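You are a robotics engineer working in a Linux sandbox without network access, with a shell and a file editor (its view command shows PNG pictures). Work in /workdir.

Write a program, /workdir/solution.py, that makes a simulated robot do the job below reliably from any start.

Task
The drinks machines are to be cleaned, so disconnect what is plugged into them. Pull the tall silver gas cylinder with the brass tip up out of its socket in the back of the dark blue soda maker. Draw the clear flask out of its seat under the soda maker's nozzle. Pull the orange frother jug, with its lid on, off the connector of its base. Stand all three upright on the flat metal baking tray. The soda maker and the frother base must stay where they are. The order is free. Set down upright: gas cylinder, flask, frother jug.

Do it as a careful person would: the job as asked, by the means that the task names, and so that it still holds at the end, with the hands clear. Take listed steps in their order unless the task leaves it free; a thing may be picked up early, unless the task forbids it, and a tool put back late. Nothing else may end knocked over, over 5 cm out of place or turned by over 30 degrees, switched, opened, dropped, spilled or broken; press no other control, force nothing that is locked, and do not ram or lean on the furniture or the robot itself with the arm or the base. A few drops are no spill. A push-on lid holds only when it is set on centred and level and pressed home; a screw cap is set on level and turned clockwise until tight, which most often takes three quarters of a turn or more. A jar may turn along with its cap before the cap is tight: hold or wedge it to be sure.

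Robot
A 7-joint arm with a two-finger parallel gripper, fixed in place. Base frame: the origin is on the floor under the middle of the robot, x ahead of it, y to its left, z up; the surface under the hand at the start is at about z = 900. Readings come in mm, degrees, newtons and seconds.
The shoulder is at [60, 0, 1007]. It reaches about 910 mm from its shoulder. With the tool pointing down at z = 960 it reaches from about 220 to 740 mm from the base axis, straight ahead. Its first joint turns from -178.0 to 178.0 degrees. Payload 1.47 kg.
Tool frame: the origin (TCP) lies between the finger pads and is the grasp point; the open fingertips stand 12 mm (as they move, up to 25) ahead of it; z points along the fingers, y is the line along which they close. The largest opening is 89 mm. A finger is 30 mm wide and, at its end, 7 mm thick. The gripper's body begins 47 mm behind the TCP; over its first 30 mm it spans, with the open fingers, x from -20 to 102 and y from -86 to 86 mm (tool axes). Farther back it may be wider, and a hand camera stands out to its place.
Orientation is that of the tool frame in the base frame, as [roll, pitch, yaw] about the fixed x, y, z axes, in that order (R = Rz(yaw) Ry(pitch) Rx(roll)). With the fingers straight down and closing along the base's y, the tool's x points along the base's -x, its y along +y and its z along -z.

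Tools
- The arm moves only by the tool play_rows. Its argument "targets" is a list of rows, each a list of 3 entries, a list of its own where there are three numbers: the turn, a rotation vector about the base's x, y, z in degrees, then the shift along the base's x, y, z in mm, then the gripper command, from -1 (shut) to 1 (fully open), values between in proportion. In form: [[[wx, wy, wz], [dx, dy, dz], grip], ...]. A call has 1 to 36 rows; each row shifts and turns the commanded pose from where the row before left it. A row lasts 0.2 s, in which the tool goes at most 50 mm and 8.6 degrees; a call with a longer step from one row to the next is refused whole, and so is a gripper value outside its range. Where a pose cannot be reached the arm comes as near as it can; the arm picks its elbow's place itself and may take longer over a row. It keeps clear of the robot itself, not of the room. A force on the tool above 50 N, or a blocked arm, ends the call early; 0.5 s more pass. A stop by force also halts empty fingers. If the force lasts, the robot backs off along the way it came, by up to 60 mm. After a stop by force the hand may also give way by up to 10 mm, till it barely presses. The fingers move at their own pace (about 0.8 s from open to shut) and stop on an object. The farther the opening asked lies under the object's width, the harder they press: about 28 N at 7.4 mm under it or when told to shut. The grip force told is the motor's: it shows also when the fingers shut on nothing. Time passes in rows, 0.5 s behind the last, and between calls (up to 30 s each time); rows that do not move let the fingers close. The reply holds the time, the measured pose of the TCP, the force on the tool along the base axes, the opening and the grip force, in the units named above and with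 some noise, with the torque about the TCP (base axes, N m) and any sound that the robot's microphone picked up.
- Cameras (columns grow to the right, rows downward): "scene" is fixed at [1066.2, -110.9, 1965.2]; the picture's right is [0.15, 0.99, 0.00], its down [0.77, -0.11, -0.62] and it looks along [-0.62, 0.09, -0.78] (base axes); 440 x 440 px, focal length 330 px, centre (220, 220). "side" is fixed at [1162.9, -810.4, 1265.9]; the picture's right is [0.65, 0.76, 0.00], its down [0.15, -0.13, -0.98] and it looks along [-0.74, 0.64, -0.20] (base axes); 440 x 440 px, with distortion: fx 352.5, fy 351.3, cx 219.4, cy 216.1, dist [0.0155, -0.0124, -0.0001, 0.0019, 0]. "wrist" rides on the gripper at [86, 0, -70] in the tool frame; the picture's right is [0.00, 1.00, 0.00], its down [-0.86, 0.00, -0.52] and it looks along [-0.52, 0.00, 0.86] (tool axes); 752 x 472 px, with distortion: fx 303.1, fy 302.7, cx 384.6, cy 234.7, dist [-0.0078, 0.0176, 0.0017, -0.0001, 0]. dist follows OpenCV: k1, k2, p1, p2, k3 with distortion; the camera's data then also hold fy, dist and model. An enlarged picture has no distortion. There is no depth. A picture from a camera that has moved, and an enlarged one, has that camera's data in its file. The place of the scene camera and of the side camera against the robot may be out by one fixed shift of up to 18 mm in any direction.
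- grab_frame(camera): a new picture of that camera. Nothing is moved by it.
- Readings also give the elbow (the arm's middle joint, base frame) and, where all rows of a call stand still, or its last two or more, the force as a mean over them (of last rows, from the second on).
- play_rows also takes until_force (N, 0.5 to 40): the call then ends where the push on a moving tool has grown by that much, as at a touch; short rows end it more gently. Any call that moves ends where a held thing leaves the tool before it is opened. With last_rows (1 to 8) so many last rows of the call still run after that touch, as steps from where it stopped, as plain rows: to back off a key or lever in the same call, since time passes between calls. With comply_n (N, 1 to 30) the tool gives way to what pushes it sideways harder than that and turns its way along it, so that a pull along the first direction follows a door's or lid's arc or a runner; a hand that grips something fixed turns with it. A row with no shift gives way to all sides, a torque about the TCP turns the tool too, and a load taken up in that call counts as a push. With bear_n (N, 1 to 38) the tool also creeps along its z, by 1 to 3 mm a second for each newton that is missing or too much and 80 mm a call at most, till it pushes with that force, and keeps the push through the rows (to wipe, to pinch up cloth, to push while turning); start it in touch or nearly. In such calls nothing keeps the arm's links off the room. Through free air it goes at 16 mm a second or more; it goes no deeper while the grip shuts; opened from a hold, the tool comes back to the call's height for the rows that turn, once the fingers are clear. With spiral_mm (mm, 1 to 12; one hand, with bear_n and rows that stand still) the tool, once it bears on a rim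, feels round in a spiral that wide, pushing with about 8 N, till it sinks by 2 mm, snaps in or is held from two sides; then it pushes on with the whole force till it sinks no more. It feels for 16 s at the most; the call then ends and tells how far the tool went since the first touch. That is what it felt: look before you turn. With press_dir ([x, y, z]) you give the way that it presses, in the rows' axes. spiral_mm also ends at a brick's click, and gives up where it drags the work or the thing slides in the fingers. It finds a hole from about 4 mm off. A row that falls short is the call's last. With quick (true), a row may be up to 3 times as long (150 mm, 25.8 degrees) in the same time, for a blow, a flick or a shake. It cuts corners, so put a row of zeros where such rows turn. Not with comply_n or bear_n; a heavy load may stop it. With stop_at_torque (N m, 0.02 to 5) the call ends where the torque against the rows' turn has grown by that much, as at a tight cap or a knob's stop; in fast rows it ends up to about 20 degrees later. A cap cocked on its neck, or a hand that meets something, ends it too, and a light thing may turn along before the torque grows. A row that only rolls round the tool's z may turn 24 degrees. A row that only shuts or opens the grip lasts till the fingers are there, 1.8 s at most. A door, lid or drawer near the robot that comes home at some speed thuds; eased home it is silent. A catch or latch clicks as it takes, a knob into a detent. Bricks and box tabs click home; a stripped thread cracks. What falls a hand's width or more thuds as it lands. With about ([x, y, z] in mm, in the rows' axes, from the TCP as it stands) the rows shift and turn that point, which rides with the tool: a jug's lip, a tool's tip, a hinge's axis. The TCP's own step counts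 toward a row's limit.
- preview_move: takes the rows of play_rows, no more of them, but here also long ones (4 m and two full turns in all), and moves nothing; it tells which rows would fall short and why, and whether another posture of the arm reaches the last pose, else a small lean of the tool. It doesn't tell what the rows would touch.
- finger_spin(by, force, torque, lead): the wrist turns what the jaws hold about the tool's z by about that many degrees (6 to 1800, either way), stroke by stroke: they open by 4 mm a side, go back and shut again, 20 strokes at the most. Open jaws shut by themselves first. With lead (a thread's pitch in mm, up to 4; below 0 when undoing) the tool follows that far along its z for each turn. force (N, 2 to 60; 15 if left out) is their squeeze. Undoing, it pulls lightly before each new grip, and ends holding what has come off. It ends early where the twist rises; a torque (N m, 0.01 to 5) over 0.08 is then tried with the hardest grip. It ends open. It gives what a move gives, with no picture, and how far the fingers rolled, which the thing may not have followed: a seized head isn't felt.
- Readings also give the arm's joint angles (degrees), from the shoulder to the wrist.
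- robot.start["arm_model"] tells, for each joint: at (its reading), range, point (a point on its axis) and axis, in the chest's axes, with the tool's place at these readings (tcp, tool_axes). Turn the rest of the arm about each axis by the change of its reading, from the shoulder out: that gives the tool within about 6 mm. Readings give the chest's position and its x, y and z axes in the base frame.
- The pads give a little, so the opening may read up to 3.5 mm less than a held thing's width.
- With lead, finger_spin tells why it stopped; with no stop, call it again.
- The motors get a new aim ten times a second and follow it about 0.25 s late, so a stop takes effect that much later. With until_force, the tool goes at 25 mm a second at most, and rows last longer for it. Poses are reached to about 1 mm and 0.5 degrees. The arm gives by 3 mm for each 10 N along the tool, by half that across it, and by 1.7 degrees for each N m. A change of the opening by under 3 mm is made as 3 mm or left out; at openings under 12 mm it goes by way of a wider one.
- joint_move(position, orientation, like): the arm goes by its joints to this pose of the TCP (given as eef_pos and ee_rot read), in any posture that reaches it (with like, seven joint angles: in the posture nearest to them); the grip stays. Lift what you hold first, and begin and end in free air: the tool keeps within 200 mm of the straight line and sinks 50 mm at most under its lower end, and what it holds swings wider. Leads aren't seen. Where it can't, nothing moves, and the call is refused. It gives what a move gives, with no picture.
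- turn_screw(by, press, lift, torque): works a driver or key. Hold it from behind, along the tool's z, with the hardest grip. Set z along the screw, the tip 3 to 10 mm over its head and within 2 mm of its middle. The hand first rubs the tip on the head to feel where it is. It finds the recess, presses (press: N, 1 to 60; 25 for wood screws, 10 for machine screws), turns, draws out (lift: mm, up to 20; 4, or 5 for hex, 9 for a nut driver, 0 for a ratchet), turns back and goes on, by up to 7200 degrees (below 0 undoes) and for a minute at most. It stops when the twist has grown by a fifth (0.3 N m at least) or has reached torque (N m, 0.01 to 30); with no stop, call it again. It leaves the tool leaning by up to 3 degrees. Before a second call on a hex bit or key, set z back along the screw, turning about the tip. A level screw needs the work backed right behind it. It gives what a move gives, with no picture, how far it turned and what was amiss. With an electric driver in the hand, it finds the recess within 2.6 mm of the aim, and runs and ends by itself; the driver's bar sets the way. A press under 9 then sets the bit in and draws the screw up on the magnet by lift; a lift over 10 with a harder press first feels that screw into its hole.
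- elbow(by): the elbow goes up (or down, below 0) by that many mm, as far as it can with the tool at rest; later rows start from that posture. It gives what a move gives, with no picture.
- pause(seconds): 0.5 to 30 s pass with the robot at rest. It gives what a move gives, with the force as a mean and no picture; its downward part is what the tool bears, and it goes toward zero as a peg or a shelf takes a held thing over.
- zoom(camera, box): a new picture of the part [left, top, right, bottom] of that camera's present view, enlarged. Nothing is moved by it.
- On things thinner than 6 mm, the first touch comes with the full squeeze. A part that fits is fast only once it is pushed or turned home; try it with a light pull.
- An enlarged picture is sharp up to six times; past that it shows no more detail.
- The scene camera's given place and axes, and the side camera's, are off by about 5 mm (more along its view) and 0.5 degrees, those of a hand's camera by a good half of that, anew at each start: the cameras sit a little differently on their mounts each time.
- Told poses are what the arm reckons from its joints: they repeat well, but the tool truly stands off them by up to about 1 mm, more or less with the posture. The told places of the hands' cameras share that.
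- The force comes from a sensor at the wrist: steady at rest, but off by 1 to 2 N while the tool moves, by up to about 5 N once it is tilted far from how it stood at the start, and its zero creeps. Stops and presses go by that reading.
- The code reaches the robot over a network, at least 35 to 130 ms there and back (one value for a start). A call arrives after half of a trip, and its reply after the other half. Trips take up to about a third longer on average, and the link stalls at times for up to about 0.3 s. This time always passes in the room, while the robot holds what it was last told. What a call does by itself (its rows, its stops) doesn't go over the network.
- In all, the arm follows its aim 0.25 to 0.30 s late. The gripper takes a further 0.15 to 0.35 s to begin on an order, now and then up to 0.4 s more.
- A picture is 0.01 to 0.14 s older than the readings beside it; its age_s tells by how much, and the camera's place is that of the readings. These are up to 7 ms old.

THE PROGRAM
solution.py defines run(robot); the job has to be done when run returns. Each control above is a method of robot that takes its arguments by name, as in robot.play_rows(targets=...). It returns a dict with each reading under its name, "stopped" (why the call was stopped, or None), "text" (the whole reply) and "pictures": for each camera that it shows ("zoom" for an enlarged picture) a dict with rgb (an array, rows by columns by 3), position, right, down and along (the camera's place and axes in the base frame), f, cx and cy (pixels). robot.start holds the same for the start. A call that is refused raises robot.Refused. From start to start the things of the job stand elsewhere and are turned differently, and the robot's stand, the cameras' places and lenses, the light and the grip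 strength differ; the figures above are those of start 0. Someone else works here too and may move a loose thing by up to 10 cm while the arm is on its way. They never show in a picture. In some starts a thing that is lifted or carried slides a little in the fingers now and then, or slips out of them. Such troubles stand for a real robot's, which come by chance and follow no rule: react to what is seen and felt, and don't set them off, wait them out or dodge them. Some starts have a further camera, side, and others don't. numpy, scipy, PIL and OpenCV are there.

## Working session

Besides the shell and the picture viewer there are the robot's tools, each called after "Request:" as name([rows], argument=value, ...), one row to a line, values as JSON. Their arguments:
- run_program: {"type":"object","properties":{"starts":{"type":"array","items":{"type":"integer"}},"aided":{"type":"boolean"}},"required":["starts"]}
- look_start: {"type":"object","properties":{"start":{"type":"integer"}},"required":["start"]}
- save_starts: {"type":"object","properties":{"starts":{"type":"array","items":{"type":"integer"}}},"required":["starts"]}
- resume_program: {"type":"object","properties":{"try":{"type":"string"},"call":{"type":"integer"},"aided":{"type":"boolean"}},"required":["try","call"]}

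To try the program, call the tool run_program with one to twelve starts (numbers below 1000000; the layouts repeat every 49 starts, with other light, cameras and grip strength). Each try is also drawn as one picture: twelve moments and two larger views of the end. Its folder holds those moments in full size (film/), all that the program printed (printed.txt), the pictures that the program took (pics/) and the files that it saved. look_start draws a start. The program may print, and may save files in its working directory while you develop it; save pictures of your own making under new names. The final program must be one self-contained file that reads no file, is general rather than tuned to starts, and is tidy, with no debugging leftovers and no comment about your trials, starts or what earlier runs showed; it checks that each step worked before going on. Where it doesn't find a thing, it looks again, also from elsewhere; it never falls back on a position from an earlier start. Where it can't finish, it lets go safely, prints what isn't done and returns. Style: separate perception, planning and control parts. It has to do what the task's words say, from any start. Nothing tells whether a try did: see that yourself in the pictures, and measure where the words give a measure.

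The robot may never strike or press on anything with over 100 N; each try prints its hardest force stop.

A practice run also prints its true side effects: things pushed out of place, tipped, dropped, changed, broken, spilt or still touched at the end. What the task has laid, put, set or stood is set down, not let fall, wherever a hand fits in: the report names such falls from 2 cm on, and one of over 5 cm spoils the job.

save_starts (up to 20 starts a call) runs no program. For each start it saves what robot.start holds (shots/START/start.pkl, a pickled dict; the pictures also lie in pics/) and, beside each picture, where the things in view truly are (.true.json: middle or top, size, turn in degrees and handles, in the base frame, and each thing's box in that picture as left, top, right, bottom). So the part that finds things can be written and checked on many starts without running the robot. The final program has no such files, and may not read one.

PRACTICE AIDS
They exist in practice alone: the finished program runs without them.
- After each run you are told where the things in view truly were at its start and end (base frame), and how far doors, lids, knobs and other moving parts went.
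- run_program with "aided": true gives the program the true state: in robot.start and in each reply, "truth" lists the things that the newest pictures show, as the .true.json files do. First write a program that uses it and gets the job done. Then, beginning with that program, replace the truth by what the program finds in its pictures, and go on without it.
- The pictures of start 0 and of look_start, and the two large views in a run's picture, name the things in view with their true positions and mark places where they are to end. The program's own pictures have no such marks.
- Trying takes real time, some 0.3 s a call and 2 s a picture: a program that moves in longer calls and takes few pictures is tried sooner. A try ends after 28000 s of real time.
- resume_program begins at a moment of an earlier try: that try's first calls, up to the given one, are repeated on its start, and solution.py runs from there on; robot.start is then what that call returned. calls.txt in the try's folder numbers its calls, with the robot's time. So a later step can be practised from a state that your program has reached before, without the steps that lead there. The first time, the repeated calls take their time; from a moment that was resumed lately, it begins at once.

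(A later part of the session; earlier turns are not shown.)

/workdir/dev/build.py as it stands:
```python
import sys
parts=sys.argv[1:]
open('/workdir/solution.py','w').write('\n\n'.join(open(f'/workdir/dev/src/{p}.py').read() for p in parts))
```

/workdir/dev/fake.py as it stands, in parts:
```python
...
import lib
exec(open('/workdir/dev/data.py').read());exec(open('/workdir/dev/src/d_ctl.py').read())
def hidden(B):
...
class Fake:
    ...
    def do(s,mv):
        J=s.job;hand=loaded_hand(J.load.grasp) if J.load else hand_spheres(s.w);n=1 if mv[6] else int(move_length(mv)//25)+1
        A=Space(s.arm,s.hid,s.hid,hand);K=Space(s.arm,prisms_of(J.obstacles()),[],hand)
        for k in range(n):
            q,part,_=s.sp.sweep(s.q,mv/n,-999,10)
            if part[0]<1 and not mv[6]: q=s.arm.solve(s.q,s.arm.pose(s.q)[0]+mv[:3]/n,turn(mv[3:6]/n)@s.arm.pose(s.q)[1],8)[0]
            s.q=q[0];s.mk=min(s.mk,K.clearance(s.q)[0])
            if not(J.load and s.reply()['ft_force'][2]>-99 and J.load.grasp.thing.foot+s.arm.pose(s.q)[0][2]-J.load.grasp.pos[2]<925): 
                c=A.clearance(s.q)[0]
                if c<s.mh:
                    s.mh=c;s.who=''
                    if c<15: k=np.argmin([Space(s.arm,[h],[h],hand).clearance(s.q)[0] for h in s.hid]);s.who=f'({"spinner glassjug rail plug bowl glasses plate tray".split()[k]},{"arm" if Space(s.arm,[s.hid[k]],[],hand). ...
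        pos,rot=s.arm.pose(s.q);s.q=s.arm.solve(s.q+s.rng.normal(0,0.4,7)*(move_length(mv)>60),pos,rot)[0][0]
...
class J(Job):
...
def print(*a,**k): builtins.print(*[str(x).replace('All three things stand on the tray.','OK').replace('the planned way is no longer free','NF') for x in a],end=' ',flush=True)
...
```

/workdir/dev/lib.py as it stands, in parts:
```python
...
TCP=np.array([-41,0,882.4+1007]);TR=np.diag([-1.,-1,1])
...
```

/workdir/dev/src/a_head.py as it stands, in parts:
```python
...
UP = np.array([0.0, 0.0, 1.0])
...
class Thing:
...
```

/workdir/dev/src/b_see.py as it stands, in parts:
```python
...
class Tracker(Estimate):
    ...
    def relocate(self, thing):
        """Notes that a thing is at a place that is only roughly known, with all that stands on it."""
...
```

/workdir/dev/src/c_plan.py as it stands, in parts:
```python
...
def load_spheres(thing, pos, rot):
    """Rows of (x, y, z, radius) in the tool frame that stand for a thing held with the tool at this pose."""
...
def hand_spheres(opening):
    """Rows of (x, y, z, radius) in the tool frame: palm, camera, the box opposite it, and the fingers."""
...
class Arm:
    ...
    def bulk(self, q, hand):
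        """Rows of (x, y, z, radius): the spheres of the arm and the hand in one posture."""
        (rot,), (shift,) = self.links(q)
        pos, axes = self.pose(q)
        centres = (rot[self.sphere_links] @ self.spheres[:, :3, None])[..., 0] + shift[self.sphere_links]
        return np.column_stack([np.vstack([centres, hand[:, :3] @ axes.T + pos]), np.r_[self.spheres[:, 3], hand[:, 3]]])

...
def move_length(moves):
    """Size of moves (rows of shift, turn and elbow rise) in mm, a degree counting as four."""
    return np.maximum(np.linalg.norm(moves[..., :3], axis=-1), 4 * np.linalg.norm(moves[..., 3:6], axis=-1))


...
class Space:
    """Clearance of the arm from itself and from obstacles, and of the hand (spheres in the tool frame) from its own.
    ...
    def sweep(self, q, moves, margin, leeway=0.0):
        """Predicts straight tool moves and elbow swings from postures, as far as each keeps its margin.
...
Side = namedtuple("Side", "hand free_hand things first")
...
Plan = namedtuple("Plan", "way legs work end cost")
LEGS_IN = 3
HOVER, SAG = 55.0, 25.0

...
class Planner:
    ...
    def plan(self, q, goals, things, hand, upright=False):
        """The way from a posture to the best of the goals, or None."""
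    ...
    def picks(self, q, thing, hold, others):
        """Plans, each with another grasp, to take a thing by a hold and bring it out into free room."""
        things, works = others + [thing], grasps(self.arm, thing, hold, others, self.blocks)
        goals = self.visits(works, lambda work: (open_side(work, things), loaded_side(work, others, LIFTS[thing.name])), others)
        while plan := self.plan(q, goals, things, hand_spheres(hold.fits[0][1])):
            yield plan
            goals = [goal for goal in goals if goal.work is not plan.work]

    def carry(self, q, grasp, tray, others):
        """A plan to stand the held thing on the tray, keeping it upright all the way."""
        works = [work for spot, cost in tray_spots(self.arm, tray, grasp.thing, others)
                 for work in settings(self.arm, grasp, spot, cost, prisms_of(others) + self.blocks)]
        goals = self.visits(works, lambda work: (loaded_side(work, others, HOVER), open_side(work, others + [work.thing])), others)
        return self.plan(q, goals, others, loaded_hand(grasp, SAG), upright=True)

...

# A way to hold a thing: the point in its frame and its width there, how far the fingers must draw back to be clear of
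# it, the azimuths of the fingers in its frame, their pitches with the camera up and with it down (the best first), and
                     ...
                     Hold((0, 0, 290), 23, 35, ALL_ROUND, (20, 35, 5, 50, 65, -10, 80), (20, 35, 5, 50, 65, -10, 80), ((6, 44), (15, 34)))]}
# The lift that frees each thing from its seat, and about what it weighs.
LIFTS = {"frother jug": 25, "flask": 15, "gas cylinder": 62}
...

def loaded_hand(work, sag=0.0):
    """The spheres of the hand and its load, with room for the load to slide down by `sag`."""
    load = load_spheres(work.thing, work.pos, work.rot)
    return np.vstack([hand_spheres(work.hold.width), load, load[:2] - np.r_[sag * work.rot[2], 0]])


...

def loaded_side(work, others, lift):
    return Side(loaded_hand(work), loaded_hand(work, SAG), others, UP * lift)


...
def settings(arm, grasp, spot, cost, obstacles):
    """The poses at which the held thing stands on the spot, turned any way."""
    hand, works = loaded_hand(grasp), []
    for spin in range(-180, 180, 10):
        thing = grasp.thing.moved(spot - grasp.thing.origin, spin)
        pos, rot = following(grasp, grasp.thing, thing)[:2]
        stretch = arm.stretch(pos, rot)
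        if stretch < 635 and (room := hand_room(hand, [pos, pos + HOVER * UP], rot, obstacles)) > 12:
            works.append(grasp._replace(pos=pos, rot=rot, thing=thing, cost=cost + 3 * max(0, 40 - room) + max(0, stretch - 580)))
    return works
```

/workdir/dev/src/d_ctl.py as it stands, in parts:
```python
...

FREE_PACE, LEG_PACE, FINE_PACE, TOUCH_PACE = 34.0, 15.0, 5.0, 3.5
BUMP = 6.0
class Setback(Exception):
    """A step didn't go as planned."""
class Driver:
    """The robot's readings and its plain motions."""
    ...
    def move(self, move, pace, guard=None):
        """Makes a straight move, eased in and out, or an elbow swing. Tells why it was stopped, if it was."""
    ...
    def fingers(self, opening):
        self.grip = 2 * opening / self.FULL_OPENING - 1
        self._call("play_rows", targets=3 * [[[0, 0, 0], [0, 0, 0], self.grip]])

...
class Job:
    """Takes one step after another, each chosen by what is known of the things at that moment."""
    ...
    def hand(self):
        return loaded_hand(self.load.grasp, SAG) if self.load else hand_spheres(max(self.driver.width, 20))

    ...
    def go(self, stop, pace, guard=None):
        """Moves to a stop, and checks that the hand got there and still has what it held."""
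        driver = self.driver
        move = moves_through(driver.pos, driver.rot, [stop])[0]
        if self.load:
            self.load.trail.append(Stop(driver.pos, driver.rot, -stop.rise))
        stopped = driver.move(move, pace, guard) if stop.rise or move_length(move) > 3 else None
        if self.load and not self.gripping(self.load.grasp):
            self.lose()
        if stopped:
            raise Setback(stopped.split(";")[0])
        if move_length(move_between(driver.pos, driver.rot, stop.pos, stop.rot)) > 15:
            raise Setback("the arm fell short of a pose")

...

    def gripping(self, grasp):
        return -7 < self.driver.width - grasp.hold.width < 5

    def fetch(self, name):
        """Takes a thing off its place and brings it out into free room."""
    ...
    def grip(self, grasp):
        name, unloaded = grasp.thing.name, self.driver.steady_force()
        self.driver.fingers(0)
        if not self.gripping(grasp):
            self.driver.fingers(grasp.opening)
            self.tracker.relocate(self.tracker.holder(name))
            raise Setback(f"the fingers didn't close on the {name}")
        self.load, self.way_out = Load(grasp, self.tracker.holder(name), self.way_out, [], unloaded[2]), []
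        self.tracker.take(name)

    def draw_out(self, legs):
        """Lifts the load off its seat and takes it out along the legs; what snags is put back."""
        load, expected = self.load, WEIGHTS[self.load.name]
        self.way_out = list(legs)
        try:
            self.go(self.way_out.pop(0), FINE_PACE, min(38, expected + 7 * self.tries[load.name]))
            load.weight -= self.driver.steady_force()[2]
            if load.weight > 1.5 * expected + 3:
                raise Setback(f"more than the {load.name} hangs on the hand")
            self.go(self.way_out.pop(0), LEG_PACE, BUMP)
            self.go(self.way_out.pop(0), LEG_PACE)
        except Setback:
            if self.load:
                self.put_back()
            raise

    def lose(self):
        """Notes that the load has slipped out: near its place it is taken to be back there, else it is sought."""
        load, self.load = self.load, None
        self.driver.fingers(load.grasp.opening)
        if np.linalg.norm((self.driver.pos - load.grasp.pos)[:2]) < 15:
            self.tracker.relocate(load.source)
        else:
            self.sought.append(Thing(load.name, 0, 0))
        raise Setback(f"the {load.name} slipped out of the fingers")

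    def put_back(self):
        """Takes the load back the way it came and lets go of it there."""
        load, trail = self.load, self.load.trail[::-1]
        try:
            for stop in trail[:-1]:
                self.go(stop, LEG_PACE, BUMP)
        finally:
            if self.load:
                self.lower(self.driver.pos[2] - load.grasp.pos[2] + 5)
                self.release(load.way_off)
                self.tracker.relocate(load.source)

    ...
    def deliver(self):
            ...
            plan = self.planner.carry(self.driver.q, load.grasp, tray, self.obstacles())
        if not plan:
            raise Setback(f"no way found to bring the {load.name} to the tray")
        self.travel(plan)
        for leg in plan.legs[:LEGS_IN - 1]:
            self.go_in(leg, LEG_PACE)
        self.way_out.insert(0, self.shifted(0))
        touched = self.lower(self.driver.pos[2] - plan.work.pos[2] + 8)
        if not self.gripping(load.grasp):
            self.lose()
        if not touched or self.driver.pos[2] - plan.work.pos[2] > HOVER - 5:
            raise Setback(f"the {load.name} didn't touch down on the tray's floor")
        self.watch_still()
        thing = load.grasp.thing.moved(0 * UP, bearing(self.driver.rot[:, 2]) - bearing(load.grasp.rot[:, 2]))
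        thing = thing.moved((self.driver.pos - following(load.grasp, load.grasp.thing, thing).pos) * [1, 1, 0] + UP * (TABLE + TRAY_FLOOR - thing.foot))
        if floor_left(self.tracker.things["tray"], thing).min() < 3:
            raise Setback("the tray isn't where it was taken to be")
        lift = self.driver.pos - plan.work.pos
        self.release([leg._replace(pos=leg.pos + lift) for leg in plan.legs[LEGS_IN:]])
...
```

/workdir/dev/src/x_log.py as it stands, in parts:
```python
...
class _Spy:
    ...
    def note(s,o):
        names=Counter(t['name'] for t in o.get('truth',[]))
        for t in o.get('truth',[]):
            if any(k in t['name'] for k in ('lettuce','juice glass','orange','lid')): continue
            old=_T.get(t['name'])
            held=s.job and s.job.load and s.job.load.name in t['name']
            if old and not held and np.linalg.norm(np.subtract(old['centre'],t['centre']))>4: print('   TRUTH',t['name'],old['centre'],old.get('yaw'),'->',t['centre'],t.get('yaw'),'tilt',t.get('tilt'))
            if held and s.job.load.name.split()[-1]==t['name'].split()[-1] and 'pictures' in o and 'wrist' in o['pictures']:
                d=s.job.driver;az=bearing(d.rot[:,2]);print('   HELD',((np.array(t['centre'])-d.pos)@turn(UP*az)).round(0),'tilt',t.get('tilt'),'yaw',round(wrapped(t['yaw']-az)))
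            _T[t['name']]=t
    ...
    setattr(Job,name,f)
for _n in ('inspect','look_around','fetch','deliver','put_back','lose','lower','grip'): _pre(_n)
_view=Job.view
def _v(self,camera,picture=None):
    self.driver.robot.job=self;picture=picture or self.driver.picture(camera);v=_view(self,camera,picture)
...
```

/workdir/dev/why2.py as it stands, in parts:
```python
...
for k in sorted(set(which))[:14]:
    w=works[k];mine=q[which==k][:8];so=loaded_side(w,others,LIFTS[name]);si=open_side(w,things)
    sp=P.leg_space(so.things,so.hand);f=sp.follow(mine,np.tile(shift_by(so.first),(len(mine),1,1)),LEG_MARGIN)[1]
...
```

```bash
cd /workdir; for s in 12 8 4; do echo "######## $s"; grep -E "^==|Setback|CHOSEN|END|All three|Not done|TRUTH|MOVED|MISSING|Trace" runs/018_start$s/printed.txt | cut -c1-170; done
```

```text
######## 12
== inspect tray [19s]
== inspect frother base [63s]
== inspect frother base [103s]
== fetch frother jug [129s]
  CHOSEN ('[ 551.  628. 1010.] az-3 p34 o28 c170', 725, '[ 601. -408.  989.] az-53 p34 o28 c8', 287) 45s
== grip [321s]
== deliver [358s]
== lower [440s]
== fetch flask [510s]
  CHOSEN ('[ 389.  290. 1033.] az-27 p10 o88.5 c81', 388, '[ 600. -324. 1016.] az-37 p10 o88.5 c20', 385) 31s
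== grip [643s]
== put_back [669s]
== lower [672s]
Setback: stopped in row 3: the force on the tool changed by as much as was asked.
== inspect soda maker [694s]
== inspect soda maker [712s]
== fetch flask [749s]
  CHOSEN ('[ 389.  288. 1033.] az-7 p10 o88.5 c81', 305, '[ 600. -325. 1016.] az-37 p10 o88.5 c20', 426) 28s
== grip [856s]
== deliver [893s]
== lower [955s]
== fetch gas cylinder [1004s]
  CHOSEN ('[ 517.  269. 1120.] az138 p-0 o76 c80', 678, '[ 498. -231. 1103.] az48 p-0 o76 c32', 307) 18s
== grip [1127s]
== deliver [1162s]
== lower [1222s]
== inspect tray [1276s]
All three things stand on the tray.
END 1285s                                                                                                                                                                 
######## 8
== inspect tray [21s]
== inspect frother base [48s]
== inspect frother base [83s]
== fetch frother jug [119s]
  CHOSEN None 39s
Setback: no way found to bring the frother jug to the tray.
== fetch frother jug [158s]
  CHOSEN ('[ 502.  581. 1008.] az-7 p36 o28 c101', 364, '[ 434. -466.  987.] az33 p36 o28 c8', 280) 19s
== grip [283s]
== deliver [320s]
== lower [434s]
== fetch flask [494s]
  CHOSEN ('[ 585.  246. 1125.] az109 p-0 o54 c105', 619, '[ 539. -378. 1108.] az-1 p-0 o54 c20', 379) 57s
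Setback: the planned way is no longer free.
== fetch flask [630s]
  CHOSEN ('[ 583.  255. 1033.] az114 p20dn o88.5 c145', 414, '[ 549. -348. 1016.] az4 p20dn o88.5 c50', 504) 24s
== grip [731s]
== deliver [764s]
Setback: the planned way is no longer free.
== deliver [769s]
== lower [845s]
== fetch gas cylinder [897s]
  CHOSEN ('[ 454.  259. 1121.] az24 p22 o76 c43', 333, '[ 446. -280. 1104.] az4 p22 o76 c69', 265) 22s
== grip [998s]
== deliver [1027s]
== lower [1068s]
== inspect tray [1133s]
All three things stand on the tray.
END 1142s                                                                                                                                                                 
######## 4
== inspect tray [21s]
== inspect frother base [52s]
== inspect frother base [99s]
== fetch frother jug [126s]
  CHOSEN ('[ 549.  582. 1010.] az-6 p36 o28 c133', 373, '[ 545. -440.  989.] az-16 p36 o28 c8', 306) 27s
   TRUTH walnut [765.0, 802.0, 921.0] 90.0 -> [752.0, 840.0, 921.0] 90.0 tilt 0
   TRUTH walnut [752.0, 840.0, 921.0] 90.0 -> [765.0, 802.0, 921.0] 90.0 tilt 0
== grip [234s]
   TRUTH walnut [765.0, 802.0, 921.0] 90.0 -> [752.0, 840.0, 921.0] 90.0 tilt 0
   TRUTH walnut [752.0, 840.0, 921.0] 90.0 -> [765.0, 802.0, 921.0] 90.0 tilt 0
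== deliver [261s]
== lower [331s]
== fetch flask [400s]
  CHOSEN ('[ 520.  293. 1033.] az78 p10 o88.5 c90', 414, '[ 565. -347. 1016.] az-12 p10 o88.5 c56', 272) 21s
== grip [502s]
== deliver [532s]
== lower [570s]
== fetch gas cylinder [616s]
  CHOSEN ('[ 644.  311. 1211.] az103 p5 o34 c149', 527, '[ 488. -289. 1194.] az43 p5 o34 c179', 489) 25s
== grip [727s]
== deliver [761s]
== lower [827s]
== inspect tray [886s]
All three things stand on the tray.
END 895s                                                                                                                                                                  
```

View /workdir/runs/018_start12/film.png

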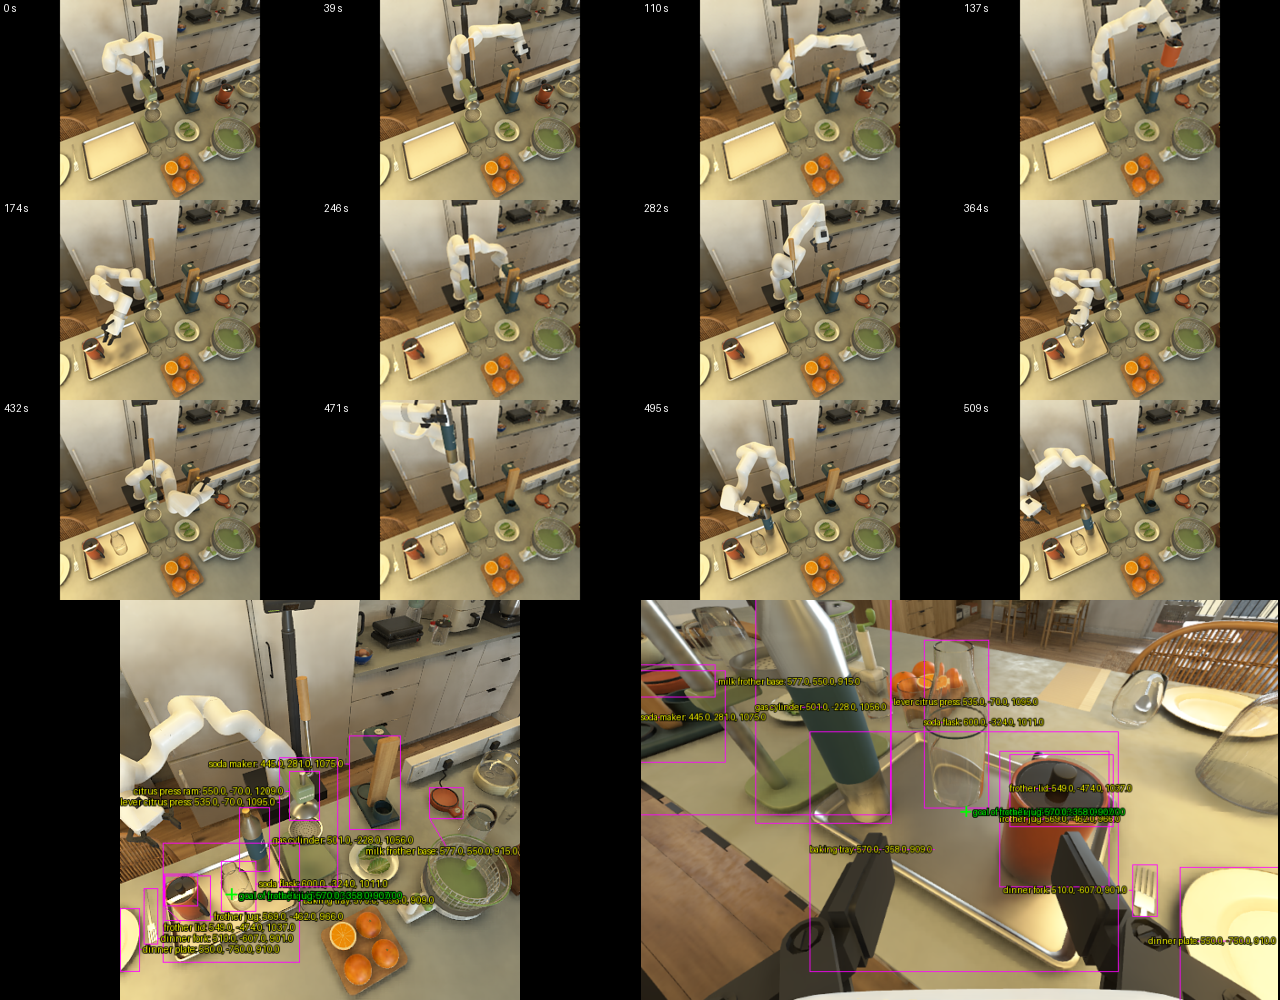

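```bash
cd /workdir; awk '/== grip \[643/,/== inspect soda maker \[694/' runs/018_start12/printed.txt | cut -c1-230; echo; awk '/== grip \[856/,/== fetch gas/' runs/018_start12/printed.txt | cut -c1-200; for s in 12 8 4; do echo "## $s"; grep -E "HELD|== grip" runs/018_start$s/printed.txt | cut -c1-80| tr '\n' ';'; echo; done
```

```text
== grip [643s]
 #70 pause  t234.8 [389.6, 289.6, 1033.1] F [0.5, 0.5, -1.2] T [-0.09, -0.14, -0.09] w 88.5 0.1  
 #71 rows3 [0 0 0] [0 0 0]  t237.2 [389.6, 289.7, 1033.4] F [0.2, 0.1, -0.8] T [-0.07, -0.1, -0.09] w 76.3 26.6  
 #72 rows4 [ 0 -1 14] [0 0 0]  t238.7 [388.7, 289.1, 1047.5] F [-0.1, 0.3, -0.2] T [-0.06, -0.13, -0.09] w 75.9 12.0  
 #73 pause  t239.8 [388.6, 289.1, 1047.5] F [0.0, 0.6, 1.2] T [-0.1, -0.19, -0.09] w 75.9 26.7  
 #74 rows13 [-72 124   0] [ 0  0 22]  t241.3 [386.4, 293.6, 1048.4] F [-0.3, 0.4, 2.1] T [-0.03, 0.05, -0.11] w 75.9 26.3 STOP stopped in row 3: the force on the tool changed by as much as was asked; the commanded pose now lies on
== put_back [669s]
 #75 rows2 [ 2 -4 -1] [ 0  0 -1]  t242.3 [388.4, 290.2, 1047.5] F [-0.1, 2.0, 3.9] T [-0.02, 0.08, -0.13] w 75.9 26.7  
== lower [672s]
 #76 pause  t243.5 [388.1, 289.9, 1047.6] F [-0.2, 1.8, 3.1] T [-0.02, 0.05, -0.1] w 75.9 25.8  
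 #77 rows3 [0 0 0] [0 0 0]  t246.2 [388.2, 289.9, 1047.6] F [0.4, 0.5, -1.1] T [-0.07, -0.13, -0.09] w 88.5 0.1  
Setback: stopped in row 3: the force on the tool changed by as much as was asked.
 #78 rows4 [-34  17  -8] [-1  0  0]  t248.4 [353.9, 306.0, 1037.8] F [0.6, 0.3, -0.9] T [-0.06, -0.1, -0.08] w 88.5 0.0  
 #79 rows9 [-27  24  86] [1 1 0]  t253.0 [327.6, 329.6, 1123.9] F [0.5, 0.3, -0.7] T [-0.06, -0.08, -0.07] w 88.5 0.1  
== inspect soda maker [694s]

== grip [856s]
 #100 pause  t330.7 [389.0, 288.4, 1033.8] F [0.4, 0.5, -1.7] T [-0.05, -0.24, -0.08] w 88.5 0.0  
 #101 rows3 [0 0 0] [0 0 0]  t333.1 [388.8, 288.5, 1033.9] F [0.3, 0.6, -1.6] T [-0.08, -0.23, -0.09] w 79.1 26.4  
 #102 rows4 [ 0 -1 14] [0 0 0]  t334.5 [388.8, 287.6, 1046.8] F [0.4, 0.7, -3.0] T [-0.04, -0.24, -0.1] w 79.1 26.8  
 #103 pause  t335.7 [388.9, 287.6, 1047.0] F [0.5, 0.6, -2.9] T [-0.03, -0.23, -0.09] w 79.1 26.7  
 #104 rows12 [-58 116   1] [0 0 9]  t341.7 [330.6, 402.6, 1047.9] F [0.6, 0.3, -2.8] T [0.01, -0.21, -0.03] w 79.1 26.8  
 #105 rows8 [-12  -4  86] [0 0 6]  t344.1 [319.3, 398.5, 1134.0] F [1.0, 0.0, -3.4] T [0.05, -0.29, -0.01] w 79.1 26.6  
== deliver [893s]
 #106 rows15 [ 35  87 361] [ 0  0 20]  t348.0 [353.6, 485.7, 1496.3] F [0.4, 0.5, -3.5] T [0.14, -0.28, -0.04] w 79.1 26.6  
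 #107 rows23 [ 204 -503  128] [  0   0 -14]  t353.4 [557.7, -17.8, 1623.4] F [0.8, 0.8, -3.3] T [0.05, -0.27, -0.08] w 79.1 26.1  
 #108 elbow 17.00067615575153 t355.0 [557.5, -18.1, 1622.7] F [0.5, 0.7, -3.7] T [0.07, -0.35, -0.08] w 79.1 26.0  
 #109 rows17 [-173 -365  -77] [  0   0 -28]  t359.3 [384.9, -383.8, 1546.1] F [0.5, 0.5, -2.5] T [-0.06, -0.17, -0.09] w 79.1 25.9  
 #110 rows19 [ 215   59 -412] [  0   0 -23]  t363.8 [599.5, -323.6, 1133.5] F [0.6, 0.5, -1.5] T [-0.02, -0.02, -0.1] w 79.1 26.0  
   HELD [-1.  0. -6.] tilt 0 yaw -94
   see scene tray,ress,aker, jug | tray 0.7/-0.1/d1 ress 0.7/0.2/d1 aker 1.2/-0.2/d1  jug 1.5/1.6/d1 h0.77
   see wrist  jug | tray 0.8/-0.1/d1 ress 0.8/0.2/d1 aker 1.1/-0.2/d1  jug 1.7/1.6/d1 h0.77
 #113 rows6 [  0  -1 -63] [0 0 0]  t368.2 [599.1, -324.9, 1071.1] F [0.5, 0.2, -2.1] T [-0.07, -0.09, -0.06] w 79.1 26.0  
   HELD [-1.  1. -7.] tilt 0 yaw -95
   see scene tray,ress,aker, jug | tray 0.8/-0.1/d1 ress 0.8/0.2/d1 aker 1.1/-0.2/d1  jug 1.7/1.5/d1 h0.77
   see wrist  jug | tray 0.8/-0.1/d1 ress 0.8/0.2/d1 aker 1.1/-0.2/d1  jug 1.7/1.5/d1 h0.77
== lower [955s]
 #116 pause  t370.3 [599.3, -324.5, 1071.3] F [0.4, 0.3, -2.1] T [-0.07, -0.09, -0.07] w 79.1 25.8  
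 #117 rows25 [  0   0 -64] [0 0 0]  t375.1 [599.7, -324.7, 1018.6] F [0.6, 0.2, -0.3] T [-0.05, -0.02, -0.06] w 79.1 26.1 STOP stopped in row 21: the force on the tool changed by as much as was asked;
 #118 rows2 [ 0  0 -1] [0 0 0]  t376.2 [599.7, -324.6, 1018.6] F [0.6, 0.2, -0.7] T [-0.05, -0.04, -0.07] w 79.1 25.9  
 #119 pause  t377.3 [599.7, -324.6, 1018.6] F [0.6, 0.1, -0.8] T [-0.05, -0.04, -0.06] w 79.1 25.9  
 #120 rows2 [ 0  0 -1] [0 0 0]  t378.4 [599.7, -324.7, 1018.6] F [0.8, 0.2, 2.0] T [-0.02, 0.01, -0.09] w 79.1 25.4  
 #121 pause  t379.5 [599.7, -324.7, 1018.5] F [1.0, 0.3, 2.1] T [-0.02, 0.01, -0.1] w 79.1 25.1  
   HELD [-1.  0. -6.] tilt 0 yaw -95
   see scene tray,ress,aker, jug | tray 0.8/-0.1/d1 ress 0.8/0.2/d1 aker 1.1/-0.2/d1  jug 1.7/1.5/d1 h0.77
   see wrist  | tray 0.8/-0.1/d1 ress 0.8/0.2/d1 aker 1.1/-0.2/d1  jug 1.7/1.5/d1 h0.77
 #124 rows3 [0 0 0] [0 0 0]  t382.1 [599.4, -324.9, 1017.6] F [0.5, 0.5, -0.6] T [-0.05, -0.06, -0.1] w 88.5 0.1  
 #125 rows4 [-31  24   8] [0 0 0]  t384.4 [567.5, -300.6, 1025.4] F [0.6, 0.5, -0.5] T [-0.05, -0.05, -0.12] w 88.5 0.1  
 #126 rows5 [ 1  0 54] [0 0 0]  t387.2 [568.6, -301.3, 1078.8] F [0.7, 0.6, -0.6] T [-0.05, -0.05, -0.12] w 88.5 0.1  
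   see scene tray,ress,aker, jug | tray 0.8/-0.1/d1 ress 0.8/0.2/d1 aker 1.1/-0.2/d1  jug 1.7/1.5/d1 lask 4.0/-0.0/d8 h0.77
   see wrist  jug | tray 0.8/-0.1/d1 ress 0.8/0.2/d1 aker 1.1/-0.2/d1  jug 1.7/1.5/d1 lask 4.0/-0.0/d8 h0.77
== fetch gas cylinder [1004s]
## 12
== grip [321s];   HELD [ 25. -58. -30.] tilt 10 yaw 100;   HELD [ 25. -58. -29.] tilt 10 yaw 100;   HELD [ 25. -58. -28.] tilt 9 yaw 100;== grip [643s];== grip [856s];   HELD [-1.  0. -6.] tilt 0 yaw -94;   HELD [-1.  1. -7.] tilt 0 yaw -95;   HELD [-1.  0. -6.] tilt 0 yaw -95;== grip [1127s];   HELD [  4.   0. -81.] tilt 0 yaw 117;   HELD [  3.  -0. -81.] tilt 0 yaw 118;   HELD [  4.  -0. -82.] tilt 0 yaw 118;
## 8
== grip [283s];   HELD [ 17. -59. -18.] tilt 1 yaw 98;   HELD [ 17. -59. -18.] tilt 0 yaw 98;   HELD [ 17. -58. -18.] tilt 1 yaw 98;== grip [731s];   HELD [ 5.  0. -6.] tilt 0 yaw -25;   HELD [ 5.  0. -5.] tilt 0 yaw -26;   HELD [ 6.  0. -5.] tilt 0 yaw -26;== grip [998s];   HELD [  4.   1. -49.] tilt 0 yaw 65;   HELD [  5.   1. -49.] tilt 0 yaw 64;   HELD [  5.   0. -48.] tilt 0 yaw 64;
## 4
== grip [234s];   HELD [ 19. -59. -22.] tilt 1 yaw 96;   HELD [ 18. -58. -23.] tilt 1 yaw 96;   HELD [ 18. -60. -22.] tilt 1 yaw 96;== grip [502s];   HELD [ 5.  0. -5.] tilt 0 yaw -155;   HELD [ 5.  0. -5.] tilt 0 yaw -155;   HELD [ 4.  0. -5.] tilt 0 yaw -155;== grip [727s];   HELD [  14.    1. -140.] tilt 0 yaw 179;   HELD [  15.    0. -140.] tilt 0 yaw 180;   HELD [  15.   -0. -141.] tilt 0 yaw 180;   HELD [  15.   -1. -140.] tilt 1 yaw 180;
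```

```bash
cd /workdir; awk '/== grip \[1127/,/== inspect tray \[1276/' runs/018_start12/printed.txt | grep -v "see "| cut -c1-150; echo; awk '/== grip \[321/,/== fetch flask \[510/' runs/018_start12/printed.txt | grep -v "see " | cut -c1-150
```

```text
== grip [1127s]
 #150 pause  t448.4 [518.1, 268.7, 1120.5] F [0.5, -0.6, 0.1] T [-0.02, -0.04, -0.01] w 76.3 0.1  
 #151 rows3 [0 0 0] [0 0 0]  t450.8 [518.0, 268.7, 1120.4] F [1.9, -0.3, 0.4] T [-0.04, -0.07, -0.02] w 59.5 27.1  
 #152 rows17 [-1  0 62] [0 0 0]  t454.8 [516.6, 268.9, 1181.8] F [0.4, -0.3, -8.8] T [-0.1, -0.09, -0.02] w 59.5 26.2  
 #153 pause  t456.0 [516.7, 268.8, 1181.7] F [0.2, -0.5, -9.1] T [-0.07, -0.08, -0.05] w 59.5 26.7  
 #154 rows2 [14 -1  0] [ 0  0 -3]  t457.2 [531.5, 268.1, 1181.6] F [0.3, -0.8, -9.3] T [-0.07, -0.07, -0.06] w 59.5 26.3  
 #155 rows14 [ 56  36 112] [  0   0 -28]  t460.9 [587.6, 303.9, 1294.5] F [0.5, -0.5, -10.3] T [0.1, 0.01, 0.04] w 59.5 26.4  
== deliver [1162s]
 #156 rows9 [-81 137 129] [  0   0 -11]  t463.6 [506.8, 440.3, 1422.6] F [0.6, -0.5, -10.4] T [0.11, -0.01, 0.08] w 59.5 25.5  
 #157 rows15 [-173 -216  243] [  0   0 -14]  t467.5 [333.3, 224.4, 1666.9] F [0.5, -0.3, -11.0] T [0.19, -0.05, 0.05] w 59.1 24.9  
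 #158 rows14 [  35 -325  -50] [  0   0 -27]  t471.2 [368.3, -101.2, 1615.6] F [0.6, 0.3, -11.7] T [0.24, -0.19, 0.04] w 58.8 25.0  
 #159 rows15 [ 130 -130 -306] [ 0  0 -7]  t474.9 [498.5, -231.1, 1309.8] F [0.5, 0.4, -11.5] T [0.21, -0.2, 0.02] w 58.8 24.9  
   HELD [  4.   0. -81.] tilt 0 yaw 117
 #162 rows14 [   0    0 -152] [0 0 0]  t483.0 [498.4, -230.2, 1157.2] F [0.4, 0.4, -11.4] T [0.2, -0.21, 0.01] w 58.8 25.5  
   HELD [  3.  -0. -81.] tilt 0 yaw 118
== lower [1222s]
 #165 pause  t485.2 [498.4, -230.3, 1157.6] F [0.5, 0.6, -11.5] T [0.22, -0.21, 0.01] w 58.8 24.7  
 #166 rows25 [  0   0 -63] [0 0 0]  t488.1 [498.4, -230.9, 1137.6] F [0.2, 0.4, -8.1] T [0.24, -0.23, -0.01] w 58.8 24.8 STOP stopped in row 11: the f
 #167 rows2 [ 0  0 -1] [0 0 0]  t489.2 [498.3, -230.9, 1137.6] F [0.0, 0.3, -7.7] T [0.23, -0.2, -0.03] w 58.8 25.5  
 #168 pause  t490.3 [498.3, -230.9, 1137.6] F [0.2, 0.4, -7.6] T [0.22, -0.21, -0.03] w 58.8 25.0  
 #169 rows2 [ 0  0 -1] [0 0 0]  t491.4 [498.3, -230.9, 1137.6] F [0.0, 0.7, -4.3] T [0.24, -0.22, -0.1] w 58.8 24.9  
 #170 pause  t492.5 [498.3, -230.9, 1137.6] F [0.3, 0.5, -2.5] T [0.31, -0.11, -0.04] w 58.8 24.7  
 #171 rows2 [ 0  0 -1] [0 0 0]  t493.6 [498.3, -230.9, 1137.6] F [0.5, 0.5, 0.7] T [0.13, -0.13, 0.02] w 58.8 25.1  
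 #172 pause  t494.7 [498.3, -230.9, 1137.6] F [0.6, 0.3, 0.6] T [0.24, -0.24, 0.01] w 58.8 24.9  
   HELD [  4.  -0. -82.] tilt 0 yaw 118
 #175 rows3 [0 0 0] [0 0 0]  t498.2 [498.3, -230.9, 1137.5] F [0.4, 0.5, -2.2] T [0.23, -0.23, 0.0] w 75.6 0.0  
 #176 rows4 [-27 -29   0] [0 0 0]  t500.5 [471.4, -259.7, 1135.6] F [0.5, 0.5, -2.4] T [0.27, -0.26, 0.0] w 75.6 0.2  
 #177 rows9 [-32 -84   2] [0 0 0]  t504.9 [439.2, -343.9, 1137.4] F [0.6, 0.4, -2.1] T [0.23, -0.22, 0.03] w 75.6 0.0  
== inspect tray [1276s]

== grip [321s]
 #29 pause  t124.3 [548.5, 631.1, 1011.2] F [0.2, 0.9, -1.2] T [-0.07, -0.14, -0.12] w 28.3 0.1  
 #30 rows3 [0 0 0] [0 0 0]  t126.0 [548.5, 630.9, 1010.4] F [-0.7, 0.5, -1.5] T [0.12, -0.19, -0.1] w 11.9 26.8  
 #31 rows7 [ 1 -1 25] [0 0 0]  t128.3 [549.8, 630.3, 1035.4] F [0.2, 0.6, -5.3] T [0.26, -0.1, -0.07] w 11.9 26.8  
 #32 pause  t129.4 [549.4, 630.7, 1035.4] F [0.1, 0.6, -5.4] T [0.26, -0.12, -0.07] w 11.9 26.4  
 #33 rows15 [-68  -8 149] [0 0 9]  t133.1 [480.2, 622.3, 1184.8] F [0.1, 0.5, -5.9] T [0.29, -0.15, -0.06] w 11.9 26.9  
== deliver [358s]
 #34 rows14 [  16 -241  243] [0 0 7]  t136.8 [496.5, 380.6, 1426.6] F [0.4, 0.6, -5.8] T [0.28, -0.06, -0.06] w 11.9 27.1  
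 #35 rows18 [-127 -429  -21] [  0   0 -72]  t141.1 [370.6, -48.3, 1405.4] F [-0.1, 0.3, -3.6] T [0.23, -0.2, -0.02] w 11.9 26.5  
 #36 rows12 [  -7 -278  -14] [  0   0 -36]  t144.4 [363.6, -326.4, 1391.0] F [-0.1, 0.2, -2.8] T [0.18, -0.33, 0.02] w 11.9 27.0  
 #37 rows15 [ 238  -82 -268] [ 0  0 49]  t148.1 [601.3, -407.7, 1121.8] F [0.0, 0.1, -4.3] T [0.23, -0.16, -0.03] w 11.9 26.8  
   HELD [ 25. -58. -30.] tilt 10 yaw 100
 #40 rows8 [  0   0 -78] [ 0  0 -8]  t152.9 [600.9, -407.4, 1044.2] F [0.3, 0.3, -4.2] T [0.21, -0.16, -0.06] w 11.9 26.6  
   HELD [ 25. -58. -29.] tilt 10 yaw 100
== lower [440s]
 #43 pause  t154.9 [600.9, -407.4, 1044.4] F [0.2, 0.4, -4.4] T [0.18, -0.18, -0.05] w 11.9 26.7  
 #44 rows25 [  0   0 -64] [0 0 0]  t159.1 [601.1, -407.6, 1002.6] F [0.1, 0.2, -3.2] T [0.26, -0.13, 0.0] w 11.9 27.1 STOP stopped in row 18: the forc
 #45 rows2 [ 0  0 -1] [0 0 0]  t160.2 [601.3, -407.7, 1002.3] F [0.0, 0.5, -2.3] T [0.15, -0.13, -0.02] w 11.9 27.0  
 #46 pause  t161.3 [601.2, -407.7, 1002.3] F [0.1, 0.8, -1.8] T [0.12, -0.13, -0.02] w 11.9 26.8  
 #47 rows2 [ 0  0 -1] [0 0 0]  t162.4 [601.4, -407.6, 1002.1] F [0.1, 0.8, -1.1] T [0.09, -0.1, -0.03] w 11.9 27.2  
 #48 pause  t163.5 [601.3, -407.6, 1002.1] F [0.2, 0.8, -1.0] T [0.06, -0.1, -0.04] w 11.9 27.0  
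 #49 rows2 [ 0  0 -1] [0 0 0]  t164.6 [601.4, -406.8, 1001.4] F [0.3, 1.2, 0.8] T [-0.04, -0.06, -0.03] w 11.9 26.3  
 #50 pause  t165.7 [601.4, -406.8, 1001.4] F [0.3, 1.4, 1.2] T [-0.07, -0.09, 0.0] w 11.9 26.9  
   HELD [ 25. -58. -28.] tilt 9 yaw 100
 #53 rows3 [0 0 0] [0 0 0]  t169.6 [601.4, -407.1, 1000.9] F [0.2, 0.0, -0.1] T [0.0, 0.01, -0.02] w 28.3 0.1  
 #54 rows4 [-19  26  22] [1 0 0]  t171.8 [581.6, -382.0, 1022.5] F [0.1, 0.3, 0.0] T [-0.01, 0.0, -0.04] w 28.3 0.0  
 #55 rows3 [-7 11 24] [-1  0 -2]  t173.6 [575.3, -370.9, 1045.7] F [0.3, 0.4, 0.1] T [-0.01, 0.03, -0.06] w 28.3 0.1  
== fetch flask [510s]
```

```bash
cd /workdir; cat dev/mw.py; ls runs/018_start12/pics | grep wrist | grep png | tr '\n' ' '; head -30 runs/018_start12/calls.txt
```

```text
import cv2,numpy as np,glob,sys
d=sys.argv[1];ims=[]
for k in sys.argv[2:]:
    im=cv2.imread(glob.glob(f'/workdir/runs/{d}/pics/{k}*.png')[0]);ims.append(cv2.resize(im,(752,472)) if im.shape[1]==752 else cv2.copyMakeBorder(im,0,32,0,312,0))
if len(ims)%2: ims.append(0*ims[0])
cv2.imwrite('/workdir/dev/m1.png',np.vstack([np.hstack(ims[i:i+2]) for i in range(0,len(ims),2)]))
000_wrist.png 005_wrist.png 013_wrist.png 018_wrist.png 031_wrist.png 035_wrist.png 038_wrist.png 052_wrist.png 055_wrist.png 066_wrist.png 071_wrist.png 079_wrist.png 082_wrist.png 085_wrist.png 101_wrist.png 107_wrist.png 113_wrist.png 116_wrist.png 119_wrist.png 133_wrist.png 136_wrist.png 144_wrist.png 149_wrist.png 163_wrist.png 166_wrist.png 169_wrist.png 172_wrist.png 185_wrist.png 188_wrist.png 198_wrist.png 203_wrist.png 206_wrist.png 1 18.2 s play_rows
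2 22.5 s play_rows
3 22.6 s grab_frame
4 22.8 s grab_frame
5 28.4 s play_rows
6 33.9 s play_rows
7 39.0 s play_rows
8 39.2 s grab_frame
9 39.3 s grab_frame
10 45.6 s play_rows
11 49.9 s play_rows
12 50.0 s grab_frame
13 50.2 s grab_frame
14 82.2 s play_rows
15 86.9 s play_rows
16 90.9 s play_rows
17 94.5 s play_rows
18 99.7 s play_rows
19 104.0 s play_rows
20 110.2 s play_rows
21 110.3 s grab_frame
22 110.5 s grab_frame
23 118.2 s play_rows
24 118.3 s grab_frame
25 118.5 s grab_frame
26 122.2 s play_rows
27 122.3 s grab_frame
28 122.5 s grab_frame
29 124.3 s pause
30 126.0 s play_rows
```

```bash
cd /workdir; export OMP_NUM_THREADS=1 OPENBLAS_NUM_THREADS=1; python3 - <<'E'
p='dev/src/c_plan.py';s=open(p).read()
s=s.replace("LEGS_IN = 3\nHOVER, SAG = 55.0, 25.0","LEGS_IN = 3")
i=s.index("# A way to hold a thing:");j=s.index("# The lift that frees")
s=s[:i]+'''# A way to hold a thing: the point in its frame and its width there, how far the fingers must draw back to be clear of it,
# how far it may slide down in them, the azimuths of the fingers in its frame, their pitches with the camera up and with it
# down (the best first), and fits: pairs of how far the point lies ahead of the TCP and the opening.
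Hold = namedtuple("Hold", "point width back sag azimuths pitches_up pitches_down fits")
ALL_ROUND = range(0, 360, 5)
HOLDS = {
    "frother jug": [Hold((81.5, 0, 78), 12, 38, 30, [side * (90 + skew) for skew in np.arange(-5, 31, 2.5) for side in (-1, 1)],
                         (36, 40, 34, 32), (), ((10, 28), (14, 28)))],
    "flask": [Hold((0, 0, 112), 79, 40, 50, ALL_ROUND, (10, 14, 5), (20, 15), ((4, 88.5), (8, 88.5))),
              Hold((0, 0, 203), 42, 32, 25, ALL_ROUND, (0, 5, -5, 10), (5, 15, 22), ((7, 62), (13, 54)))],
    "gas cylinder": [Hold((0, 0, 195), 60, 40, 65, ALL_ROUND, (15, 22, 8, 0, -10), (20, 10, 0, 30), ((4, 76), (9, 70))),
                     Hold((0, 0, 288), 23, 35, 30, ALL_ROUND, (20, 35, 5, 50, 65, -10, 80), (20, 35, 5, 50, 65, -10, 80), ((6, 44), (15, 34)))]}
HOVER = 20.0
'''+s[j:]
s=s.replace('''def loaded_hand(work, sag=0.0):
    """The spheres of the hand and its load, with room for the load to slide down by `sag`."""
    load = load_spheres(work.thing, work.pos, work.rot)
    return np.vstack([hand_spheres(work.hold.width), load, load[:2] - np.r_[sag * work.rot[2], 0]])
''','''def loaded_hand(work, sagged=True):
    """The spheres of the hand and its load, with or without room for the load to slide down."""
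    load = load_spheres(work.thing, work.pos, work.rot)
    slid = [load[0] - np.r_[share * work.hold.sag * work.rot[2], 0] for share in (0.5, 1) if sagged]
    return np.vstack([hand_spheres(work.hold.width), load, *slid])
''').replace('''def loaded_side(work, others, lift):
    return Side(loaded_hand(work), loaded_hand(work, SAG), others, UP * lift)
''','''def lifting_side(work, others):
    return Side(loaded_hand(work, sagged=False), loaded_hand(work), others, UP * LIFTS[work.thing.name])


def lowering_side(work, others):
    return Side(loaded_hand(work), loaded_hand(work), others, UP * (work.hold.sag + HOVER))
''').replace("loaded_side(work, others, LIFTS[thing.name])","lifting_side(work, others)").replace("loaded_side(work, others, HOVER)","lowering_side(work, others)").replace("loaded_hand(grasp, SAG)","loaded_hand(grasp)")
s=s.replace("[pos, pos + HOVER * UP]","[pos, pos + grasp.hold.sag * UP]")
open(p,'w').write(s)
p='dev/src/d_ctl.py';s=open(p).read()
s=s.replace("34.0, 15.0, 5.0, 3.5","44.0, 18.0, 5.0, 3.5").replace("loaded_hand(self.load.grasp, SAG)","loaded_hand(self.load.grasp)")
s=s.replace('''    def gripping(self, grasp):
        return -7 < self.driver.width - grasp.hold.width < 5

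''','''    def check_load(self):
        """Notes it when the fingers have shut on nothing: near its place the load is taken to be back there, else it is sought."""
        if not self.load or self.driver.width > 5:
            return
        load, self.load = self.load, None
        self.driver.fingers(load.grasp.opening)
        if np.linalg.norm((self.driver.pos - load.grasp.pos)[:2]) < 15:
            self.tracker.relocate(load.source)
            self.way_out = list(load.way_off)
        else:
            self.sought.append(Thing(load.name, 0, 0))
        raise Setback(f"the {load.name} slipped out of the fingers")

''')
i=s.index("    def lose(self):");j=s.index("    def put_back(self)");s=s[:i]+s[j:]
s=s.replace('''        if self.load and not self.gripping(self.load.grasp):
            self.lose()
''','''        self.check_load()
''').replace('''        if not self.gripping(load.grasp):
            self.lose()
''','''        self.check_load()
''').replace("        if not self.gripping(grasp):\n","        if not -7 < self.driver.width - grasp.hold.width < 5:\n")
s=s.replace('''                raise Setback(f"more than the {load.name} hangs on the hand")
''','''                raise Setback(f"more than the {load.name} hangs on the hand")
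            if load.weight < 0.5 * expected:
                raise Setback(f"the {load.name} hasn't come off its seat")
''').replace("if not touched or self.driver.pos[2] - plan.work.pos[2] > HOVER - 5:","if not touched:")
open(p,'w').write(s)
p='dev/src/x_log.py';s=open(p).read()
s=s.replace("'put_back','lose',","'put_back',").replace("'orange','lid')","'orange','lid','walnut','dinner','egg')")
open(p,'w').write(s)
for p in ('dev/why2.py','dev/feas3.py','dev/feas4.py'):
    s=open(p).read();s=s.replace("loaded_side(w,others,LIFTS[name])","lifting_side(w,others)");open(p,'w').write(s)
p='dev/fake.py';s=open(p).read();s=s.replace("loaded_hand(J.load.grasp)","loaded_hand(J.load.grasp,False)");open(p,'w').write(s)
E
grep -n "SAG\|HOVER\|gripping" dev/src/[a-d]_*.py; dev/both.sh dev/fake.py 17 18 19 20 21 22 24 25 26 27 28 29 | grep -v '^$'
```

```text
dev/src/c_plan.py:680:HOVER = 20.0
dev/src/c_plan.py:724:    return Side(loaded_hand(work), loaded_hand(work), others, UP * (work.hold.sag + HOVER))
17 <348+319> |  jug w12 rel-98 p36 42s 1968mm h13(spinner,arm,[452, 582, 1008]) k13 [27+1] <621+506> | lask w79 rel135 p20dn 46s 2020mm h22 k15 [42+1] <339+235> | nder w60 rel20 p22 49s 1134mm h27 k27 [22+0] OK 
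19 <659+360> |  jug w12 rel-97 p32 44s 1846mm h7(rail,hand,[436, 585, 1017]) k13 [27+1] <584+611> | lask w79 rel-150 p10 52s 1570mm h21 k21 [41+1] <590+725> | nder w60 rel30 p15 54s 2367mm h24 k15 [36+1] OK 
21 <390+286> |  jug w12 rel-92 p32 41s 1893mm h6(rail,hand,[448, 582, 1009]) k17 [25+1] <493+386> | lask w42 rel-120 p-0 46s 1511mm h19 k19 [42+1] <439+263> | nder w60 rel-0 p15 42s 1011mm h28 k22 [20+0] OK 
24 <428+378> |  jug w12 rel-92 p32 41s 1684mm h6(rail,hand,[532, 633, 1019]) k24 [21+0] <392+302> | lask w79 rel-170 p10 41s 1439mm h22 k35 [21+0] <676+530> | nder w60 rel-55 p-0dn 50s 1668mm h27 k14 [38+1] OK 
26 <350+440> 
   NF move 9/4 [-4, 20, 18, 0, 0, 0, 0] part 0.5 room 53.3->57.1 free-part 0.5 q[-121, 7, 81, 125, 75, 6, -88] gain 0.15
 Setback: NF. |  jug w12 rel-97 p36 45s 2005mm h15 k26 [33+4] <546+192> | lask w79 rel140 p20dn 37s 895mm h22 k38 [31+0] <472+851> 
   NF move 1/6 [176, -30, -51, 0, 0, 32, 0] part 0.071 room 13.5->13.0 free-part 1.0 q[-84, -82, 10, 74, 4, 105, 11] gain 0.37
 Setback: NF. | nder w60 rel0 p8 54s 1664mm h26 k26 [29+5] OK 
28 <935+337> 
   NF move 0/6 [36, 15, -188, -5, -50, -103, 0] part 0.545 room 29.6->26.2 free-part 1.0 q[20, 4, 85, 101, 17, 103, -21] gain 0.12
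 Setback: NF. <382+581> 
   NF move 3/7 [-234, -163, -114, 0, 0, -35, 0] part 0.455 room 27.3->13.0 free-part 1.0 q[-80, -77, 40, 103, 4, 98, 44] gain 1.86
 Setback: NF. 18 <406+330> |  jug w12 rel-95 p32 39s 1837mm h7(rail,hand,[535, 584, 1017]) k25 [20+0] <401+284> | lask w79 rel-115 p10 41s 1516mm h22 k28 [23+0] <452+203> | nder w60 rel-40 p0 44s 978mm h30 k30 [19+0] OK 
20 <402+353> |  jug w12 rel-97 p36 40s 1821mm h15 k30 [22+0] <448+454> | lask w79 rel120 p10 43s 1483mm h22 k30 [32+0] <433+520> | nder w60 rel-15 p22 50s 1553mm h32 k34 [33+0] OK 
22 <494+349> |  jug w12 rel-95 p40 46s 1792mm h24 k27 [45+0] <522+471> | lask w79 rel165 p10 52s 2230mm h16 k25 [29+1] <508+193> | nder w60 rel-45 p8 41s 791mm h29 k15 [16+0] OK 
25 <321+331> |  jug w12 rel-98 p36 51s 1832mm h15 k18 [17+0] <394+326> | lask w79 rel-115 p10 39s 1266mm h22 k30 [28+0] <406+484> | nder w60 rel-15 p22 46s 1270mm h24 k24 [22+0] OK 
27 <299+321> 
   NF move 5/3 [0, 0, -50, 0, 0, 0, 0] part 0.0 room 43.6->43.6 free-part 0.0 q[65, -106, -62, 116, -121, 75, 29] gain 2.49
 Setback: NF. |  jug w12 rel-98 p36 43s 1716mm h15 k28 [25+4] <606+561> | lask w79 rel-120 p10 51s 1538mm h10(rail,hand,[228, 347, 1040]) k18 [31+1] <422+226> | nder w60 rel-20 p22 44s 919mm h23 k23 [18+0] OK 
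29 <406+337> |  jug w12 rel-95 p32 43s 1897mm h7(rail,hand,[435, 584, 1017]) k31 [27+1] <802+387> | lask w79 rel120 p20dn 49s 1809mm h11(plate,hand,L[486, 107, 1048]) k21 [34+1] <802+374> | nder w60 rel25 p22 50s 1062mm h28 k28 [40+0] OK 
```

```bash
cd /workdir; python3 - <<'E'
p='dev/src/x_log.py';s=open(p).read()
s=s.replace("_view=Job.view\n","""_move=Driver.move
def _mv(self,move,pace,guard=None):
    q0=self.q;r=_move(self,move,pace,guard);J=self.robot.job
    if J and not r and (move[6] or move_length(move)>40):
        q,part,_=Space(J.arm,[],[],hand_spheres(40)).sweep(q0,move,-999,9);h=hand_spheres(40)
        dev=np.linalg.norm(J.arm.bulk(q[0],h)-J.arm.bulk(self.q,h),axis=1).max()
        if dev>6: print(f'   DEV {dev:.0f}mm part{part[0]} dq',(self.q-q[0]).round().astype(int).tolist(),'q0',q0.tolist(),'mv',move.round(1).tolist())
    return r
Driver.move=_mv
_view=Job.view
""")
open(p,'w').write(s)
E
python3 dev/build.py a_head b_see c_plan d_ctl x_log; cat > dev/sum.sh <<'E'
#!/bin/bash
for d in /workdir/runs/$1_start*; do echo "######## $d"; grep -E "^== (put|look|inspect|fetch)|Setback|CHOSEN None|END|All three|Not done|Not found|TRUTH|MOVED|MISSING|Trace|Error|DEV|FIND.*False|heard|sound" $d/printed.txt | cut -c1-${2:-150} | sed 's/ *$//; s/== inspect /i:/; s/== fetch /F:/; s/ \[[0-9]*s\]//' | tr '\n' ';' ; echo; grep -E "HELD|== grip" $d/printed.txt | grep -A1 grip | grep HELD | cut -c8-40 | tr '\n' ';'; echo; done
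E
chmod +x dev/sum.sh
```

```text
(no output)
```

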